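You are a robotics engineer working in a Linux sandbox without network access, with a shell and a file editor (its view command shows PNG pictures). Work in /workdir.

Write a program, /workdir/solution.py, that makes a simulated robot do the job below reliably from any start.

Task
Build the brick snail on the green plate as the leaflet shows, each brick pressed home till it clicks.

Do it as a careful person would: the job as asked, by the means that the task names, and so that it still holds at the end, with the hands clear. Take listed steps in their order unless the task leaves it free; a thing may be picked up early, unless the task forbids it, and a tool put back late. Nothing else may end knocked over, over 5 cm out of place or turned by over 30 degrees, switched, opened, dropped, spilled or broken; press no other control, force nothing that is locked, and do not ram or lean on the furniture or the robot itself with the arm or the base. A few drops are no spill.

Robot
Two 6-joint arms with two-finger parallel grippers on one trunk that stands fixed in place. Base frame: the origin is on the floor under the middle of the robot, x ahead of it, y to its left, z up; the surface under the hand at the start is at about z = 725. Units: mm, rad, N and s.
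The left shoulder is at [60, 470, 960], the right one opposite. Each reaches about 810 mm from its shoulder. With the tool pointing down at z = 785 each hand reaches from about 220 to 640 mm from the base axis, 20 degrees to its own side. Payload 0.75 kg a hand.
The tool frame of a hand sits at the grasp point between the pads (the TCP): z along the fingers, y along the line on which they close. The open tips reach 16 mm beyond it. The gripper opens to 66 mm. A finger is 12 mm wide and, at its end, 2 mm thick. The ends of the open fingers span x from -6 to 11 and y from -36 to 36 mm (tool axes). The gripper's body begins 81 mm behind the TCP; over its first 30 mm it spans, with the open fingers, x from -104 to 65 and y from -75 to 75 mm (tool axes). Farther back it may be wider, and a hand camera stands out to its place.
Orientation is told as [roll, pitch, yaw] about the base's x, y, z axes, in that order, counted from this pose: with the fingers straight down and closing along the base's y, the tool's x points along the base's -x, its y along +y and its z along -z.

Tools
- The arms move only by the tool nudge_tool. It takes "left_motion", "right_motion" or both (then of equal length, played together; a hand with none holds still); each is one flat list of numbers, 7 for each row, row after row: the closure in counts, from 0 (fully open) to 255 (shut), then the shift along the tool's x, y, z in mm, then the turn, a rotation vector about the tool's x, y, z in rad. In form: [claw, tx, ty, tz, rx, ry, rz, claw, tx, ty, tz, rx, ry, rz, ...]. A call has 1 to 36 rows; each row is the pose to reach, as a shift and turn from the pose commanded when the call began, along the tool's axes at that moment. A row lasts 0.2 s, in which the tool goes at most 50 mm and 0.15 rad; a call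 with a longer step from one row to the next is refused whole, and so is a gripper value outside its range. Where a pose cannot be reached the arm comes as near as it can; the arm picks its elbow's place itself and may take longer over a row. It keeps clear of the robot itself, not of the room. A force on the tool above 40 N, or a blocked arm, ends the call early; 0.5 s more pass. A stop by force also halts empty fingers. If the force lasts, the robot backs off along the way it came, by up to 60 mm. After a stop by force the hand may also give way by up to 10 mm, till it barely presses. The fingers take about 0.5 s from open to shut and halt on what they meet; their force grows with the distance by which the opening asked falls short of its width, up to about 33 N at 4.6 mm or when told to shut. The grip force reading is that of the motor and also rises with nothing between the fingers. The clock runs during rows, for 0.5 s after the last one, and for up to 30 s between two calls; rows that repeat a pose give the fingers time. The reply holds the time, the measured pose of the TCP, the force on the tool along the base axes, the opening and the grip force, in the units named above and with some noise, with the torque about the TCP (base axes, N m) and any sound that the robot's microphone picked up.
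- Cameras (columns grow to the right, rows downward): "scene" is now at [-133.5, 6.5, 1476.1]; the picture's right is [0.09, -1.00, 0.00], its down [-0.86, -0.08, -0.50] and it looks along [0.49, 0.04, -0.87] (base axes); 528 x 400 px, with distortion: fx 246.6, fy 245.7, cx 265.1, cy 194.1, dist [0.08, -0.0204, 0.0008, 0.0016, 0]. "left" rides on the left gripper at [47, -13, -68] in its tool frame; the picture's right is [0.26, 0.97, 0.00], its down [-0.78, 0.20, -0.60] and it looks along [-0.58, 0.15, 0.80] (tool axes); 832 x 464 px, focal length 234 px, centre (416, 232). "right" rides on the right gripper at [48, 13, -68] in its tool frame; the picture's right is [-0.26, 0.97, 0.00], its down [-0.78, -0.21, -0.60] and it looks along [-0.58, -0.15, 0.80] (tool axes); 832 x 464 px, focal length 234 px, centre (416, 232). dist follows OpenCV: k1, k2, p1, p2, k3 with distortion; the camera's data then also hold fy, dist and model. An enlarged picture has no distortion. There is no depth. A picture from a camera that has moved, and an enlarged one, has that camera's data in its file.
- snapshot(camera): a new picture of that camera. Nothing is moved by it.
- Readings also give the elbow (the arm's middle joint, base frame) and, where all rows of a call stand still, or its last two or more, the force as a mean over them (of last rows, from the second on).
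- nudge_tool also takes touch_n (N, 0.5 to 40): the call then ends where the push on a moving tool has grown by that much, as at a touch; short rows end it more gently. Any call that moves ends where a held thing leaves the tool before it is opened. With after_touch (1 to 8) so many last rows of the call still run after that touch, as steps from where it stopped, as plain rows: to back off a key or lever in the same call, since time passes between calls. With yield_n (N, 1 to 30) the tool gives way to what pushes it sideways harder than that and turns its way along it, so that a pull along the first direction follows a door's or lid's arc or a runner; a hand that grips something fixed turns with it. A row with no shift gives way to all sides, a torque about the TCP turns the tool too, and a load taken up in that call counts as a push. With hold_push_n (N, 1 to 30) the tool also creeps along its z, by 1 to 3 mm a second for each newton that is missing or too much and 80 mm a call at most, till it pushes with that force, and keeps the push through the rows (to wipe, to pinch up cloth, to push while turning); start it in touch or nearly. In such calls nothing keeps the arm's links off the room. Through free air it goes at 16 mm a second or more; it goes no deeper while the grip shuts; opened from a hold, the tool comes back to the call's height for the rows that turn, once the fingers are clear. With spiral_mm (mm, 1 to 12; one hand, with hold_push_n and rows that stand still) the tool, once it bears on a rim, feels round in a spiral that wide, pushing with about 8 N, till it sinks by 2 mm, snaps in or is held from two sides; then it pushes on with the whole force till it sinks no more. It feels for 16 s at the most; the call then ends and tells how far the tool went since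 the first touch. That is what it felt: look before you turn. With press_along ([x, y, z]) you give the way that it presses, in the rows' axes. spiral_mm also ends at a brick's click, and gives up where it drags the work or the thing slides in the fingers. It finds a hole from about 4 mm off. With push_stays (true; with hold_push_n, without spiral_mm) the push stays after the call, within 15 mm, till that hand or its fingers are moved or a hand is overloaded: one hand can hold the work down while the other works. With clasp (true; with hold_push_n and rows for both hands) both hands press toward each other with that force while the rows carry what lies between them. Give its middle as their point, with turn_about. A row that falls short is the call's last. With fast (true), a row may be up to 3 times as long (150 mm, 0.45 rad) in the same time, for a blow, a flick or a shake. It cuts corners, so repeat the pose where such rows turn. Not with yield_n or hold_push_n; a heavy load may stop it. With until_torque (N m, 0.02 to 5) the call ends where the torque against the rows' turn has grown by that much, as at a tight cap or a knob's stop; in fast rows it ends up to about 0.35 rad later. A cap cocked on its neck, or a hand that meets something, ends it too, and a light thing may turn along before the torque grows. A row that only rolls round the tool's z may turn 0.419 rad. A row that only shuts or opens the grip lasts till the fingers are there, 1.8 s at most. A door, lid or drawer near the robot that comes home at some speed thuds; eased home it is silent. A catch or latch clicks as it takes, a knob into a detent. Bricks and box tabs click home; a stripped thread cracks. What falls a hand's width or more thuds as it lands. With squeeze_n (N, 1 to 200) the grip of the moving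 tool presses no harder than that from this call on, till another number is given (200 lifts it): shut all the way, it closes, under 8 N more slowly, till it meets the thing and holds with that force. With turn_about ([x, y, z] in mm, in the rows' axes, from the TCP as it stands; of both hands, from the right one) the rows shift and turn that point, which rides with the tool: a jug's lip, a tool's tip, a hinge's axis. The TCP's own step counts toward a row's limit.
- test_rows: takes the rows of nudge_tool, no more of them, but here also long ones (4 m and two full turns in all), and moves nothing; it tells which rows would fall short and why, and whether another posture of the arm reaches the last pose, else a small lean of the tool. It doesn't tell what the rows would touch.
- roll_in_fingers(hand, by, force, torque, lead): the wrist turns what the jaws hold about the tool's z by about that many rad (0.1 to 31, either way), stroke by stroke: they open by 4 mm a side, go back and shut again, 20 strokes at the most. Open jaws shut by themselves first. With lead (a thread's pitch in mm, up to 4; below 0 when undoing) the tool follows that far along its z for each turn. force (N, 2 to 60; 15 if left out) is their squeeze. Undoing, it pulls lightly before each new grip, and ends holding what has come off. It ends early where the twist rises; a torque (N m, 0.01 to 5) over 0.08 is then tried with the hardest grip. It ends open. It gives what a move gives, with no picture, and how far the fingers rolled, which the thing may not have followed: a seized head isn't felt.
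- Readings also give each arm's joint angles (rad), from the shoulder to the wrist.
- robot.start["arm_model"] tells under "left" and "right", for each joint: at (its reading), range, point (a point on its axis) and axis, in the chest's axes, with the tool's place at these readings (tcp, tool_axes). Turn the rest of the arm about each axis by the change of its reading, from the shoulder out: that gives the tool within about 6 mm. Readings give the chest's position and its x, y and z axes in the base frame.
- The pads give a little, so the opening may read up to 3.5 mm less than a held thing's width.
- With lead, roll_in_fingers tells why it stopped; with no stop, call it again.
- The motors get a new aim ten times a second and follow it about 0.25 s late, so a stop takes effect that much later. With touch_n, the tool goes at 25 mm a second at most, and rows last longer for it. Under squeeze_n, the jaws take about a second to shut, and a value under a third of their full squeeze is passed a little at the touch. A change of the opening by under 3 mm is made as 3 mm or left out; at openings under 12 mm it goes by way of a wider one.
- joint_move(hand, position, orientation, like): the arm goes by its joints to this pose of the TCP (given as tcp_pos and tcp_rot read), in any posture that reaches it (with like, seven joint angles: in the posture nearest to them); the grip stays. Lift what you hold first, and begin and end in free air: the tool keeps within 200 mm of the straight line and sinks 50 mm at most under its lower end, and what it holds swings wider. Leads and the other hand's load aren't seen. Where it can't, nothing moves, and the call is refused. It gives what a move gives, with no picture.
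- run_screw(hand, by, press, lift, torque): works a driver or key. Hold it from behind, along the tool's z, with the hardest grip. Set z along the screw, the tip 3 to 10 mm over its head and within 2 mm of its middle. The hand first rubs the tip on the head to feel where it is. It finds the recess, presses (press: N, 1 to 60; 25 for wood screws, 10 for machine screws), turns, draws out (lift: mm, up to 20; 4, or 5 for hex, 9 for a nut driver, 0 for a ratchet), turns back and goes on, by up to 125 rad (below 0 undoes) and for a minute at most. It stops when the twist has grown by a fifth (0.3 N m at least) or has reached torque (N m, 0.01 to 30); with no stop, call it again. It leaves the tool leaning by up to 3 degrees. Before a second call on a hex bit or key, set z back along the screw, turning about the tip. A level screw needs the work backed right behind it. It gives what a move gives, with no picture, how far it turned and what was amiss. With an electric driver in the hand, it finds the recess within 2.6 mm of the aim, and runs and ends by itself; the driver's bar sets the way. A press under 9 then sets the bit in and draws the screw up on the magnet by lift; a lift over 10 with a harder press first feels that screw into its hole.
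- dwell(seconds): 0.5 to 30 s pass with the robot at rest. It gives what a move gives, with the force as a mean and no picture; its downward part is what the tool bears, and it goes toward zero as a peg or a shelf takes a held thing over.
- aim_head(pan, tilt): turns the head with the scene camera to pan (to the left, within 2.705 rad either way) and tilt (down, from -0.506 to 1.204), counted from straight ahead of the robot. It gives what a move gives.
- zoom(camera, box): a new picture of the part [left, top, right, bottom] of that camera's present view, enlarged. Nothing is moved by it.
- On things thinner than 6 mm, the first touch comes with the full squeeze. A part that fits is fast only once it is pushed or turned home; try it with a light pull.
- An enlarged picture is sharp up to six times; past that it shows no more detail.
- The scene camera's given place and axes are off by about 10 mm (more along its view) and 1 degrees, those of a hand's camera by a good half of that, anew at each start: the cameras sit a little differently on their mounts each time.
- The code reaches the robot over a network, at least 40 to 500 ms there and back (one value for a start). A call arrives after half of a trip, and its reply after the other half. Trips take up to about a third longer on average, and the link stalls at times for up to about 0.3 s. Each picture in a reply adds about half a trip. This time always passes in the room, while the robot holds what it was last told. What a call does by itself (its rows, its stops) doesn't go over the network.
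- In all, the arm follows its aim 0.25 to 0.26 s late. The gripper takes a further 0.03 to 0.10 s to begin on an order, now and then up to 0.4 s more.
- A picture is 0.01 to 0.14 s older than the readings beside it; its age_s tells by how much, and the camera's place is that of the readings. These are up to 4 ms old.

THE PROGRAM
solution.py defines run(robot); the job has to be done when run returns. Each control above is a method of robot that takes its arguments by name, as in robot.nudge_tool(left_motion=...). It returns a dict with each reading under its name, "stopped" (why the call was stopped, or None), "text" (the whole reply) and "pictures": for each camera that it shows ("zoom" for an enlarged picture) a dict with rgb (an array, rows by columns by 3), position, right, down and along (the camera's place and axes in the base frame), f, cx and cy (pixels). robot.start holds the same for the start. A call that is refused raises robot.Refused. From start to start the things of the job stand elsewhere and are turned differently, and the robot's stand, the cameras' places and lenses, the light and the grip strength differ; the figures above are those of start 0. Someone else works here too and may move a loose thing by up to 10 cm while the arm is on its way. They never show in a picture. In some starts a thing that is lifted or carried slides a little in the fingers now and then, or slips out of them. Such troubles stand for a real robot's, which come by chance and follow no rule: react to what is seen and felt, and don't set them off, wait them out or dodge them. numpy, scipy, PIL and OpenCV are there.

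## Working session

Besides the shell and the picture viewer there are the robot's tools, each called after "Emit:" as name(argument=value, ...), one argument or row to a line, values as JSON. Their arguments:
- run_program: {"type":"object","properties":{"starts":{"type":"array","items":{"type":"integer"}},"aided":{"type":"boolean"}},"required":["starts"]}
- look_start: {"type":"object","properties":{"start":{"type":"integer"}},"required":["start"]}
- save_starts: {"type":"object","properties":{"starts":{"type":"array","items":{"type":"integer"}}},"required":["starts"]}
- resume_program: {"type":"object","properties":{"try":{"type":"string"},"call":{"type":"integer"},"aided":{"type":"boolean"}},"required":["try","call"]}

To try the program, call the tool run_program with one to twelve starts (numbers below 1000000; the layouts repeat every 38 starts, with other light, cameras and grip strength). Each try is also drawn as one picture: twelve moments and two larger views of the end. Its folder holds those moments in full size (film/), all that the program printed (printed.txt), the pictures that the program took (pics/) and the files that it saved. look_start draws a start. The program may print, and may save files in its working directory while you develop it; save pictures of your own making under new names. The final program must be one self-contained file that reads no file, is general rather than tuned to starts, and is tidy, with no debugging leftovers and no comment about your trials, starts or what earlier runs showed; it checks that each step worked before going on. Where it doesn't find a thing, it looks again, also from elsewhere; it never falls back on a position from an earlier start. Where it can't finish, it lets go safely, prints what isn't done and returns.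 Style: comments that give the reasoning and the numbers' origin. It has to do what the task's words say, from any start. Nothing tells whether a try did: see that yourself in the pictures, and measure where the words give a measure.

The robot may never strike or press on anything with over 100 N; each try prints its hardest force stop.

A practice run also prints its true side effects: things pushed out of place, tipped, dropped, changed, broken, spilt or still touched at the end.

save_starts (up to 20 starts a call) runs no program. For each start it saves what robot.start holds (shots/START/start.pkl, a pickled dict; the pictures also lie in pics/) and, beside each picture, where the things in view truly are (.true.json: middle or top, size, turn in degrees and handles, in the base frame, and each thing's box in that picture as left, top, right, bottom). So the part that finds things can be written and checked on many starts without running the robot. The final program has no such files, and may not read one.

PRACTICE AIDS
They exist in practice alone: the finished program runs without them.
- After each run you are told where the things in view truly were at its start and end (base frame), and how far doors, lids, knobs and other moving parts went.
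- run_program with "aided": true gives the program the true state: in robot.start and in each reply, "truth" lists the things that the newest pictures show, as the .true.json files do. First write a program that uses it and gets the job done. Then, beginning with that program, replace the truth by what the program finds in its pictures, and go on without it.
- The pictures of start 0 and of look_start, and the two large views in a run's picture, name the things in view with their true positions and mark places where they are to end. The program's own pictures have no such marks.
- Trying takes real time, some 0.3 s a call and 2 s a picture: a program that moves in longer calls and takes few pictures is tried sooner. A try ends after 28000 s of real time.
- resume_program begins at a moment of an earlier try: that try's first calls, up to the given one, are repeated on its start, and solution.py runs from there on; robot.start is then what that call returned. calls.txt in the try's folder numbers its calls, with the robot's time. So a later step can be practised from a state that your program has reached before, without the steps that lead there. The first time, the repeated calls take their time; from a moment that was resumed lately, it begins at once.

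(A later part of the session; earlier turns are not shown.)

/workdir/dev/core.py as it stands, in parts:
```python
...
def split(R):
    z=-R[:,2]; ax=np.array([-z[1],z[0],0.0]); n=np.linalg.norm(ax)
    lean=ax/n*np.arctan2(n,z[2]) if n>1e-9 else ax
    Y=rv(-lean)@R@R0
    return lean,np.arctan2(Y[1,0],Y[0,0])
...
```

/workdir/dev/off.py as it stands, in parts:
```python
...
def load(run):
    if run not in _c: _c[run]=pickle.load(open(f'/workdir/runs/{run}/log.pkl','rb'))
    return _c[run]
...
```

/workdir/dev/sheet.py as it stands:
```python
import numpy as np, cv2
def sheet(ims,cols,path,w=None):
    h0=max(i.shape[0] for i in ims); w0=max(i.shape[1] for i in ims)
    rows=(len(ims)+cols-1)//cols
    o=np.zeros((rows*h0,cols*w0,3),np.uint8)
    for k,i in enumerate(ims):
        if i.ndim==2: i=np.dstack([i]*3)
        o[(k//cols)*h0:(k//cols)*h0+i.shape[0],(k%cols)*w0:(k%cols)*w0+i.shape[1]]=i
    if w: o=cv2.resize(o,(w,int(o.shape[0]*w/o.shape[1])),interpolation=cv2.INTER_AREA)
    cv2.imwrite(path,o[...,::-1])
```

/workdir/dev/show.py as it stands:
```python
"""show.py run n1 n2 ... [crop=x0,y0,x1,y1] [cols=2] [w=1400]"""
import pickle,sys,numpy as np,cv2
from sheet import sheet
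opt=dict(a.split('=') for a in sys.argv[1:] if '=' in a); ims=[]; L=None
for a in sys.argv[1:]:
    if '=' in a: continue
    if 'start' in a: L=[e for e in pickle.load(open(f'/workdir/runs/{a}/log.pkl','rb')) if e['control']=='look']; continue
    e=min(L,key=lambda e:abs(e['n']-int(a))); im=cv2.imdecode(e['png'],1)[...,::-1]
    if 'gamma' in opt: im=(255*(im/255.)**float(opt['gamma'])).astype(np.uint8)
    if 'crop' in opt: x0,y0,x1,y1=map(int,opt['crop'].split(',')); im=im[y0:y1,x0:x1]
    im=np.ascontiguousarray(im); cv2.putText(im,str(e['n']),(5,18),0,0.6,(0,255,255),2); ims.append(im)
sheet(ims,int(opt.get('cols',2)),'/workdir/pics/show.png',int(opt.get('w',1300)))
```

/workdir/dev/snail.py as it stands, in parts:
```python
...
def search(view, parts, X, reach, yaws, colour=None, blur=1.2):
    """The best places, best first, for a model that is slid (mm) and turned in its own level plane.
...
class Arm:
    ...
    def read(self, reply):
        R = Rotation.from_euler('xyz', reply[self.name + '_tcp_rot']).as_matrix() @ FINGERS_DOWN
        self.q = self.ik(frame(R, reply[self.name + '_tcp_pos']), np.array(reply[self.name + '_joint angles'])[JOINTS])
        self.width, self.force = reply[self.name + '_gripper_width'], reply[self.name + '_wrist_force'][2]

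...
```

View /workdir/pics/show.png

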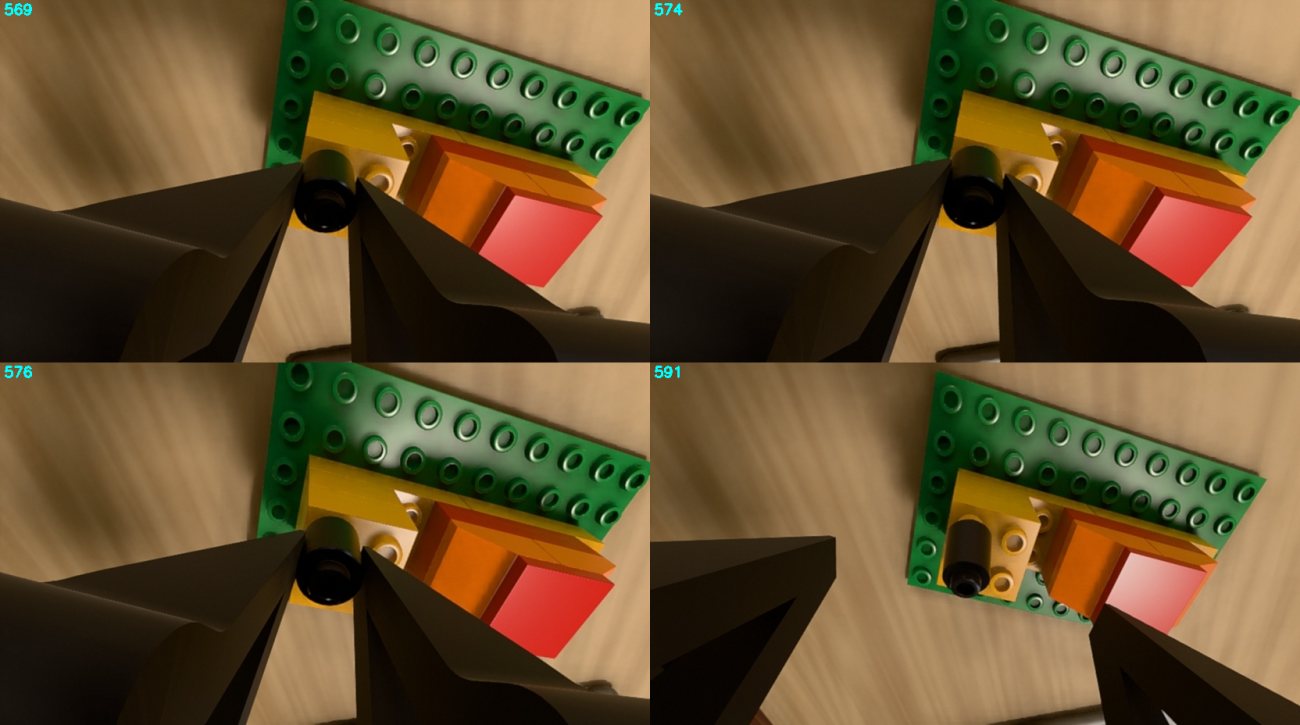

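```bash
cd /workdir; python - <<'E'
import glob,re,collections,numpy as np
for f in sorted(glob.glob('runs/01[2-6]*/printed.txt')):
    L=open(f).read().split('\n'); built=0; clicked=False; out=[]
    for i,l in enumerate(L):
        if 'BUILT' in l: built=int(l.split()[3]); clicked=False
        if 'heard: click' in l: clicked=True
        if 'LANDED' in l:
            m=re.search(r'REL \[(.*?)\] F (\S+)',L[i-1])
            if m:
                z=float(m.group(1).split()[2])
                if z<2:
                    p=re.search(r'push \S+ \[(.*?)\]',L[i-2]); 
                    nxt=[k for k in range(1,8) if 'heard: click' in L[i+k]]
                    out.append((built+1,'heard' if clicked else 'later%d'%nxt[0] if nxt else 'NEVER',p and float(p.group(1).split()[2]),z,float(m.group(2))))
    if out: print(f[5:-12],out)
E
```

```text
012_start1 [(1, 'heard', 0.87, 0.92, 6.3), (1, 'heard', -0.42, -0.23, 5.8)]
012_start12 [(1, 'heard', 0.03, -0.01, 5.8)]
012_start5 [(1, 'heard', 0.26, 0.22, 4.8), (1, 'heard', 0.19, -0.29, 11.2)]
013_start0 [(10, 'heard', 0.52, 0.44, 4.8)]
013_start14 [(9, 'later1', 1.58, 1.58, 5.3), (10, 'heard', 0.93, 0.99, 5.6)]
013_start3 [(9, 'heard', -0.2, -0.29, 9.1), (10, 'heard', 0.1, 0.29, 5.7)]
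013_start4 [(9, 'later1', 0.96, 1.69, 6.0), (10, 'heard', 0.43, 0.53, 5.6)]
013_start8 [(9, 'heard', -0.42, -0.75, 6.0)]
014_start1 [(9, 'later1', 0.53, 0.63, 6.1), (10, 'heard', -0.54, 0.03, 8.0)]
014_start10 [(9, 'heard', -0.25, -0.21, 5.2), (10, 'NEVER', -0.0, -0.16, 5.6)]
014_start11 [(9, 'later1', 0.71, 0.91, 4.4)]
014_start13 [(4, 'later1', 0.51, 0.28, 8.6)]
014_start2 [(7, 'later1', 1.41, 1.65, 10.0), (9, 'later1', 1.73, 1.87, 5.5), (10, 'heard', 0.07, 0.29, 7.2)]
014_start6 [(5, 'later1', 1.74, 1.87, 10.6), (9, 'heard', 0.51, 0.32, 6.2), (10, 'heard', 0.17, 0.19, 5.1)]
014_start7 [(9, 'heard', 0.22, -0.15, 5.7), (10, 'later1', 0.86, 0.27, 5.4)]
014_start9 [(9, 'heard', -0.09, 0.2, 5.9), (10, 'later1', 1.06, 1.31, 6.3)]
015_start13 [(9, 'later1', 0.84, 0.56, 5.3), (10, 'later1', 0.27, 0.45, 4.3)]
015_start15 [(4, 'later2', 1.43, 1.54, 9.9), (9, 'heard', 0.29, 0.26, 6.6), (10, 'later1', 0.06, 0.12, 5.7)]
015_start16 [(8, 'later2', 0.72, 1.18, 9.2), (10, 'later1', 1.39, 1.63, 5.5)]
015_start17 [(9, 'later1', 2.11, 1.76, 3.4), (10, 'later3', None, 0.73, 3.1)]
015_start18 [(9, 'later1', 0.72, 0.96, 4.2), (10, 'later1', 1.67, 1.81, 5.5)]
015_start19 [(9, 'heard', -0.09, -0.69, 5.8)]
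015_start46 [(6, 'later2', 1.96, 1.93, 8.3), (9, 'heard', -0.45, -0.66, 6.4), (10, 'later1', 1.41, 1.42, 4.7)]
015_start48 [(4, 'later1', 1.32, 1.52, 10.4), (9, 'heard', 0.08, -0.03, 5.5), (10, 'later1', 1.06, 1.0, 5.3)]
016_start38 [(9, 'later1', 0.84, 0.58, 5.6), (10, 'NEVER', 0.85, -0.25, 4.4)]
016_start39 [(9, 'heard', 0.19, 0.38, 7.8), (10, 'NEVER', -0.17, -0.29, 5.7)]
016_start40 [(4, 'later1', -0.05, 0.25, 5.0), (9, 'later1', 0.51, 0.71, 6.4), (10, 'heard', -0.27, -0.23, 6.2)]
016_start41 [(9, 'NEVER', None, -7.67, 0.7)]
016_start42 [(9, 'later1', 0.59, 0.53, 5.1), (10, 'later1', 1.07, 1.24, 5.8)]
016_start43 [(6, 'later1', -0.0, 0.07, 8.5), (9, 'heard', 0.09, 0.28, 9.8), (10, 'NEVER', 2.21, 0.57, 4.8)]
016_start44 [(9, 'heard', 1.92, 1.78, 7.5), (10, 'later1', 1.42, 1.26, 6.2)]
016_start57 [(9, 'later1', 1.82, 1.82, 3.7), (10, 'later2', 1.37, 1.35, 2.1)]
```

```bash
cd /workdir; awk '/BUILT 1 /{p=1} /BUILT 2/{p=0} p' runs/016_start38/printed.txt | grep -E 'PLAN|SURVEY|spy|After' | cut -c1-330; python dev/show.py 016_start38 97 99 101 120 122 124 cols=3 w=1500
```

```text
[87 107s] PLAN none long yellow [('square', 'yellow', [343.0, 117.0, 727.0], 0.8), ('square', 'yellow', [244.0, -389.0, 728.0], 0.68), ('square', 'yellow', [238.0, -321.0, 727.0], 0.49)]
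[101 136s] PLAN none long yellow [('square', 'yellow', [244.0, -389.0, 728.0], 0.68), ('square', 'yellow', [238.0, -321.0, 727.0], 0.49), ('square', 'yellow', [336.0, 112.0, 727.0], 0.75), ('square', 'yellow', [222.0, -280.0, 728.0], 0.63), ('square', 'yellow', [234.0, -377.0, 728.0], 0.83)]
After 1 bricks: none is to be had
[111 145s] SURVEY [ 345.2 -113.1  725.     0.     0.    13.1] [('sqy', 337, 116, 726, 0.8), ('sqy', 239, -383, 728, 0.69), ('sqy', 232, -316, 727, 0.49), ('lor', 354, 298, 726, 0.76), ('tir', 289, -277, 728, 0.88), ('slo', 404, 118, 728, 0.78), ('slo', 296, -345, 728, 0.76), ('rob', 715, 594, 727, 0.48), ('rob', 419, 203, 727, 0
[111 145s] PLAN none long yellow [('square', 'yellow', [337.0, 116.0, 726.0], 0.8), ('square', 'yellow', [239.0, -383.0, 728.0], 0.69), ('square', 'yellow', [232.0, -316.0, 727.0], 0.49)]
[124 178s] PLAN none long yellow [('square', 'yellow', [232.0, -316.0, 727.0], 0.49), ('square', 'yellow', [335.0, 112.0, 727.0], 0.77), ('square', 'yellow', [222.0, -280.0, 729.0], 0.67), ('square', 'yellow', [234.0, -377.0, 728.0], 0.82)]
After 1 bricks: none is to be had
[130 182s] SURVEY [ 345.6 -113.2  725.     0.     0.    13. ] [('sqy', 337, 116, 726, 0.8), ('loy', 230, -303, 728, 0.49), ('sqy', 240, -384, 727, 0.69), ('lor', 354, 298, 726, 0.77), ('tir', 289, -277, 728, 0.88), ('slo', 405, 118, 728, 0.78), ('slo', 296, -345, 728, 0.75), ('rob', 715, 594, 727, 0.49), ('rob', 420, 203, 727, 0
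[141 182s] PLAN long yellow right cost 12.3 at [ 230. -303.  728.] lean [-3. 18.] yaw 101 spot None real 256
[143 196s]   spy 0.75 [ 6.9  1.1  1.8  0.   0.  -1.3]
[146 198s]   spy 0.83 [-0.8  0.2 -0.2  0.   0.  -0. ]
```

View /workdir/pics/show.png

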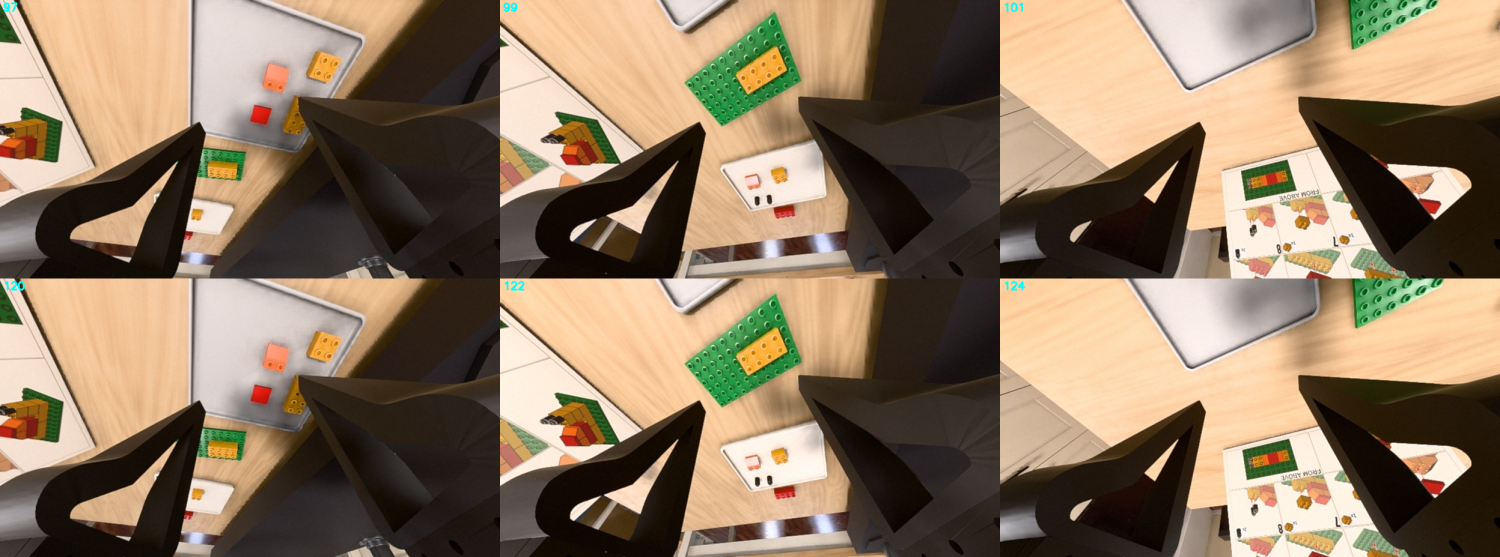

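```bash
cd /workdir; python - <<'E'
import pickle
L=pickle.load(open('runs/015_start16/log.pkl','rb'))
for e in L:
    if 'r' in e and e['r'].get('truth'):
        for t in e['r']['truth'][:3]: print(t)
        break
E
grep -n "def land" src/d_builder.py; sed -n '/def land/,/def inspect/p' src/d_builder.py | sed -n '14,200p'
```

```text
{'name': 'green base plate', 'centre': [432.0, 72.0, 730.0], 'size': [160.0, 96.0, 11.0], 'yaw': -123.0, 'tilt': 0, 'foot_top_z': [725.0, 736.0]}
{'name': 'yellow two-by-four brick', 'centre': [302.0, -144.0, 742.0], 'size': [64.0, 32.0, 23.0], 'yaw': -83.0, 'tilt': 0, 'foot_top_z': [730.0, 753.0]}
{'name': 'yellow two-by-four brick', 'centre': [469.0, 367.0, 742.0], 'size': [64.0, 32.0, 23.0], 'yaw': 128.0, 'tilt': 0, 'foot_top_z': [730.0, 753.0]}
421:    def land(self, arm, seat, slant):
        def off():
            d = self.misfit(arm, seat)
            return np.hypot(*d[:2]) + 0.5 * abs(d[5]) * (shape.half[0] - 8)

        self.travel(arm, goal(36), climb=self.misfit(arm, seat)[2] > 30)
        for again in (True, True, False):                        # all turning is done up here
            arm.go(goal(24), step=6)
            if not self.sight(arm, seat):
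                return False
            d = self.misfit(arm, seat)
            if not again or np.hypot(*d[3:5]) < 0.014 and abs(d[5]) * shape.half[0] < 0.4:
                break
            arm.go(goal(36), step=15)
        if not all(step(h) for h in (15, 10, 7.3, TOUCH)):
            return False
        for _ in range(2):                                       # it can go on along the slant, but not back
            d = self.misfit(arm, seat)
            if off() > 0.55 and d[:2] @ slant > -0.3 and not step(min(d[2], TOUCH) - 0.3):
                return False
        if off() > 0.75:
            return False
        arm.shift((self.plate @ seat)[:3, 2] * (2.8 - self.misfit(arm, seat)[2]))
        arm.push(arm.force + 5, (self.plate @ seat)[:3, 3])
        return self.sight(arm, seat) and off() < (1.2 if arm.load.kind == 'round' else 0.9)

    def spin(self, arm, seat):
        """A round brick has no turn of its own, so the hand's is kept square to the seat."""
        if arm.load.kind != 'round':
            return 0.0
        across = (inv(arm.load.pose))[:3, 1]
        return wrap(2 * -bearing(across)) / 2

    def loose(self, held=0):
        """How many bricks have yet to click."""
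        return len(self.built) + held - self.rig.home

    def press(self, arm, kind, point, firmly):
        """Press harder step by step till all has clicked, then ease off, which can pry a brick loose again.

        One stud takes about 10 N, four take 20 N and eight 30 N. Much more would make a brick that has missed its
        studs skid off, so it is only used on one that is known to sit on them. The robot stops a move at 40 N."""
        forces = (13, 17, 22, 27, 31) if kind == 'round' else (20, 26, 31, 35, 38, 45)
        held = arm.load is not None
        for _ in range(3):
            loose = self.loose(held)
            for force in forces if firmly else forces[:4 if kind == 'long' else 3]:
                if self.loose(held) >= max(loose, 1):
                    arm.push(force, point)
            clicked = self.loose(held) < loose
            for _ in range(5):                                   # by halves: over 35 N the robot eases off by itself
                if arm.force > 6:
                    arm.push(max(arm.force / 2 - 3, 3), point)
            if not clicked or self.loose(held) <= 0:
                return

    def caught(self, arm, seat):
        """Lift the brick a little. If it has caught its studs the snail comes along, and is then set back.

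        None if the snail isn't seen in either place."""
        if self.sight(arm, seat) and self.misfit(arm, seat)[2] < FLUSH:
            return True
        start, in_hand = arm.pose, inv(arm.pose) @ self.plate
        for _ in range(3):
            if arm.pose[2, 3] < start[2, 3] + 6:
                arm.go(raised(arm.pose, 9), step=4)
        if not self.sight(arm, seat, arm.pose @ in_hand):
            return None
        if self.misfit(arm, seat)[2] > TOUCH + 1:
            return False
        in_hand = inv(arm.pose) @ self.plate
        arm.go(start, step=3)
        self.lower(arm, 8)
        self.plate = arm.pose @ in_hand
        return True

    def place(self, arm, step):
        """Set the held brick on its seat, press it and let go."""
        seat, caught, slants = seat_of(step), None, []
        try:
            for _ in range(12):
                if caught is None:
                    self.approach(arm, seat)
                slants.append(self.slant(arm, seat, slants))
                if self.land(arm, seat, slants[-1]):
                    self.press(arm, step.kind, (self.plate @ seat)[:3, 3], firmly=False)
                if self.loose(1) <= 0:
                    return
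                caught = self.caught(arm, seat)
                if caught:
                    return self.press(arm, step.kind, (self.plate @ seat)[:3, 3], firmly=True)
            raise Trouble("the brick doesn't find its studs")
        finally:                                                 # on its studs it would take the snail along
            if arm.load and self.misfit(arm, seat)[2] < TOUCH + 1:
                self.let_go(arm)

    def inspect(self, arm, step):
```

```bash
cd /workdir; ls; ls src dev runs; wc -l src/*.py; cat src/a_geometry.py
```

```text
dev
pics
runs
shots
solution.py
src
start0
dev:
__pycache__
base.py
core.py
core0.py
ed.py
exp1.py
exp2.py
harness.py
judge.py
keep.pkl
mk.sh
names.py
off.py
sheet.py
show.py
snail.py
snail_v015.py
states.py
t1.py
t10.py
t11.py
t12.py
t13.py
t14.py
t15.py
t16.py
t17.py
t18.py
t19.py
t2.py
t20.py
t21.py
t22.py
t23.py
t24.py
t25.py
t3.py
t4.py
t5.py
t6.py
t7.py
t8.py
t9.py
verdict.py
vis.py

runs:
002_start0
003_start0
004_start1
004_start13
004_start5
005_start1
005_start11
005_start3
006_start1
006_start18
006_start7
007_start1
007_start7
008_start1
008_start18
008_start7
009_start1
010_start0
010_start10
010_start12
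010_start14
010_start16
010_start2
010_start3
010_start4
010_start5
010_start6
010_start8
010_start9
011_start1
011_start2
011_start5
012_start0
012_start1
012_start12
012_start3
012_start5
012_start8
013_start0
013_start10
013_start14
013_start3
013_start4
013_start6
013_start8
013_start9
014_start1
014_start10
014_start11
014_start13
014_start2
014_start6
014_start7
014_start9
015_start13
015_start15
015_start16
015_start17
015_start18
015_start19
015_start46
015_start48
016_start38
016_start39
016_start40
016_start41
016_start42
016_start43
016_start44
016_start57

src:
a_geometry.py
b_vision.py
c_arm.py
d_builder.py
  237 src/a_geometry.py
  343 src/b_vision.py
  233 src/c_arm.py
  657 src/d_builder.py
 1470 total
"""Build the brick snail of the leaflet on the green plate.

The scene camera finds the plate, the trays and the loose bricks. Each brick is then fetched and set under the eye
of the hand's own camera: models of the held brick and of the snail so far are fitted to the same picture, which
gives their offset to about 0.1 mm whatever the arm's readings are worth. Poses are 4x4 matrices; mm, rad and N.
"""
from collections import namedtuple
from contextlib import contextmanager
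from itertools import product

import cv2
import numpy as np
from scipy.optimize import least_squares
from scipy.spatial import ConvexHull
from scipy.spatial.transform import Rotation

cv2.setNumThreads(1)

# The bricks are the usual toy bricks at twice the size. GAP is the play that each side leaves to its neighbour.
PITCH, BRICK_H, PLATE_H, GAP = 16.0, 19.2, 6.4, 0.2
STUD_H, STUD_R, STUD_HOLE, SLOPE_LIP, ROUND_R = 4.2, 4.7, 2.9, 7.2, 7.7
TABLE, TRAY_FLOOR, TRAY_RIM = 725.0, 730.0, 739.0
TIP = 16.0                                   # the fingertips lie this far beyond the TCP

# The leaflet's steps 2 to 8, brick by brick. x runs from the middle of the 10 x 6 plate toward the snail's head.
Step = namedtuple('Step', 'kind colour x y layer turn')
STEPS = [Step('long', 'yellow', -32, 0, 0, 0), Step('long', 'yellow', 32, 0, 0, 0),
         Step('long', 'red', -16, 0, 1, 0),
         Step('slope', 'orange', -32, 0, 2, np.pi), Step('slope', 'orange', 0, 0, 2, 0),
         Step('tile', 'red', -16, 0, 3, 0),
         Step('square', 'yellow', 48, 0, 1, 0),
         Step('square', 'yellow', 48, 0, 2, 0),
         Step('round', 'black', 56, -8, 3, 0), Step('round', 'black', 56, 8, 3, 0)]


class Trouble(Exception):
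    """A step didn't work; the caller clears up, looks again and has another go."""


# ---------------------------------------------------------------- geometry

FINGERS_DOWN = np.diag([-1.0, 1, -1])
UP = np.array([0, 0, 1.0])


def frame(R=np.eye(3), p=(0, 0, 0)):
    T = np.eye(4)
    T[:3, :3], T[:3, 3] = R, p
    return T


def inv(T):
    return frame(T[:3, :3].T, -T[:3, :3].T @ T[:3, 3])


def rot(w):
    return cv2.Rodrigues(np.array(w, float))[0]


def rotvec(R):
    return Rotation.from_matrix(R).as_rotvec()


def at(x=0, y=0, z=0, yaw=0):
    return frame(rot([0, 0, yaw]), (x, y, z))


def twist(x):
    return frame(rot(x[3:]), x[:3])


def untwist(T):
    return np.r_[T[:3, 3], rotvec(T[:3, :3])]


def apply(T, P):
    return np.asarray(P, float) @ T[:3, :3].T + T[:3, 3]


def raised(T, h):
    return at(z=h) @ T


def wrap(a):
    return (a + np.pi) % (2 * np.pi) - np.pi


def bearing(v):
    return np.arctan2(v[1], v[0])


def level(T, z):
    """The pose T laid flat at the height z."""
    return at(T[0, 3], T[1, 3], z, bearing(T[:, 0]))


def pointing_down(p, yaw):
    return frame(rot([0, 0, yaw]) @ FINGERS_DOWN, p)


def lean_and_yaw(T):
    """A tool's orientation as a lean (a level rotation vector) after a turn about the vertical."""
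    axis = np.array([T[1, 2], -T[0, 2], 0.0])
    size = np.linalg.norm(axis)
    lean = axis * np.arctan2(size, -T[2, 2]) / max(size, 1e-9)
    return lean, bearing((rot(-lean) @ T[:3, :3] @ FINGERS_DOWN)[:, 0])


def outside(box, half, P):
    """How far the points P lie outside a rectangle, seen from above; below zero inside it."""
    d = np.abs(apply(inv(box), P)[..., :2]) - half
    return np.linalg.norm(np.maximum(d, 0), axis=-1) + np.minimum(d.max(-1), 0)


# ---------------------------------------------------------------- models of the things

def circle(r, z, n, centre=(0, 0)):
    """Points, tangents and outward normals of a level circle."""
    a = (np.arange(n) + 0.5) * 2 * np.pi / n
    out = np.c_[np.cos(a), np.sin(a), np.zeros(n)]
    return out * r + [*centre, z], np.cross(UP, out), out


class Shape:
    """A convex body with studs, and points along the edges that a camera can see of it."""

    def __init__(self, corners, studs=(), step=1.5, ring=16, radius=None):
        self.corners, self.studs, self.radius = np.array(corners, float), np.reshape(studs, (-1, 2)), radius
        self.half, self.top = self.corners[:, :2].max(0), self.corners[:, 2].max()
        self.planes = np.unique(ConvexHull(self.corners).equations.round(5) + 0.0, axis=0)
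        rows = []

        def add(points, tangent, face1, face2, on_stud=0):
            columns = [np.broadcast_to(v, points.shape) for v in (points, tangent, face1, face2)]
            rows.append(np.c_[np.hstack(columns), np.full(len(points), on_stud)])

        if radius:
            add(*circle(radius, self.top, 40), UP)
            add(*circle(radius, 0, 40), -UP)
        else:
            on = np.abs(self.corners @ self.planes[:, :3].T + self.planes[:, 3]) < 0.01
            for i, j in zip(*np.triu_indices(len(self.planes), 1)):
                ends = self.corners[on[:, i] & on[:, j]]
                if len(ends) == 2:
                    d = ends[1] - ends[0]
                    n = max(2, int(np.linalg.norm(d) / step))
                    add(ends[0] + np.outer((np.arange(n) + 0.5) / n, d), d / np.linalg.norm(d),
                        self.planes[i, :3], self.planes[j, :3])
        for centre in self.studs:
            for r, n in ((STUD_R, ring), (STUD_HOLE, ring * 3 // 4)):
                add(*circle(r, self.top + STUD_H, n, centre)[:2], UP, UP, 1)
        self.rows = np.vstack(rows)

    def edges(self, eye):
        """Rows of (point, tangent, 1 if on a stud) that face the eye."""
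        sight = eye - self.rows[:, :3]
        sight /= np.linalg.norm(sight, axis=1)[:, None]
        facing = np.maximum((sight * self.rows[:, 6:9]).sum(1), (sight * self.rows[:, 9:12]).sum(1)) > 0.03
        e = self.rows[facing][:, [0, 1, 2, 3, 4, 5, 12]]
        if self.radius and np.hypot(*eye[:2]) > 1.5 * self.radius:
            for side in (1, -1):                          # the two lines where the sight grazes a cylinder
                a = bearing(eye) + side * np.arccos(self.radius / np.hypot(*eye[:2]))
                e = np.r_[e, [[self.radius * np.cos(a), self.radius * np.sin(a), z, 0, 0, 1, 0]
                              for z in np.arange(1, self.top, 1.5)]]
        if len(self.studs):                               # studs hide bits of the top's far edges
            rim = np.flatnonzero((e[:, 6] == 0) & (e[:, 2] > self.top - 0.1))
            ray = (eye - e[rim, :3]) / (eye[2] - e[rim, 2:3])
            gaps = [np.linalg.norm((e[rim, :3] + ray * h)[:, None, :2] - self.studs, axis=2).min(1)
                    for h in (0.6 * STUD_H, STUD_H)]
            e = np.delete(e, rim[np.minimum(*gaps) < STUD_R + 0.3], axis=0)
        return e

    def hides(self, eye, P, grow):
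        """Which of the points P lie in or behind the body, grown by so many mm."""
        normal, offset = self.planes[:, :3], self.planes[:, 3] - grow
        a, b = P @ normal.T + offset, eye @ normal.T + offset
        with np.errstate(divide='ignore', invalid='ignore'):
            t = a / (a - b)
        enter = np.where((a > 0) & (b <= 0), t, 0).max(1)
        leave = np.where((a <= 0) & (b > 0), t, 1).min(1)
        return (enter < leave - 1e-4) & ~((a > 0) & (b > 0)).any(1)


def block(nx, ny, height, studs=True, **detail):
    x, y = nx * PITCH / 2 - GAP, ny * PITCH / 2 - GAP
    grid = [((i - (nx - 1) / 2) * PITCH, (j - (ny - 1) / 2) * PITCH) for i in range(nx) for j in range(ny)]
    return Shape(list(product((-x, x), (-y, y), (0, height))), grid if studs else (), **detail)


def slope_brick():
    e = PITCH - GAP
    side = [(-e, 0), (e, 0), (e, SLOPE_LIP), (0, BRICK_H), (-e, BRICK_H)]
    return Shape([(x, y, z) for x, z in side for y in (-e, e)], [(-8, -8), (-8, 8)])


# A shape's frame sits in the middle of its underside. The slope falls toward its +x.
SHAPES = dict(plate=block(10, 6, PLATE_H, step=2.5, ring=12), long=block(4, 2, BRICK_H), square=block(2, 2, BRICK_H),
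              tile=block(2, 2, PLATE_H, studs=False), slope=slope_brick(),
              round=Shape(np.r_[circle(ROUND_R, 0, 16)[0], circle(ROUND_R, BRICK_H - GAP, 16)[0]], [(0, 0)], radius=ROUND_R))
TURN_OF_SYMMETRY = dict(long=np.pi, square=np.pi / 2, tile=np.pi / 2, slope=2 * np.pi, round=np.pi / 8)
KINDS_OF = dict(yellow=('long', 'square'), red=('long', 'tile'), orange=('slope',), black=('round',))


def alone(kind):
    return [(SHAPES[kind], np.eye(4))]


def seat_of(step):
    return at(step.x, step.y, PLATE_H + step.layer * BRICK_H, step.turn)


class FingerOutline:
    """The three edges of a finger that its hand's camera sees against the table (tool axes, pad at y = 0)."""

    def __init__(self, side):
        line = np.array([(11, 15.1, -14), (4.8, 1.5, TIP), (4.8, 0, TIP), (-4.8, 0, TIP), (-15.7, 3.1, -14)])
        line, rows = line * [1, side, 1], []
        for a, b, first, last, n in ((0, 1, 0.3, 0.97, 24), (2, 3, 0.08, 0.92, 16), (3, 4, 0.03, 1, 24)):
            d = line[b] - line[a]
            rows += [[*(line[a] + t * d), *(d / np.linalg.norm(d)), 0] for t in np.linspace(first, last, n)]
        self.rows = np.array(rows)

    def edges(self, eye):
        return self.rows

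    def hides(self, eye, P, grow):
        return np.zeros(len(P), bool)


def finger_bulk(side):
    tip = [(x, y, TIP) for x in (-4.8, 4.8) for y in (0, 1.5)]
    root = [(-26, 6, -42), (26, 6, -42), (17, 28, -42), (-17, 28, -42)]
    return Shape(np.array(tip + root) * [1, side, 1])


FINGER_OUTLINE = {side: FingerOutline(side) for side in (1, -1)}
FINGER_BULK = {side: finger_bulk(side) for side in (1, -1)}
```

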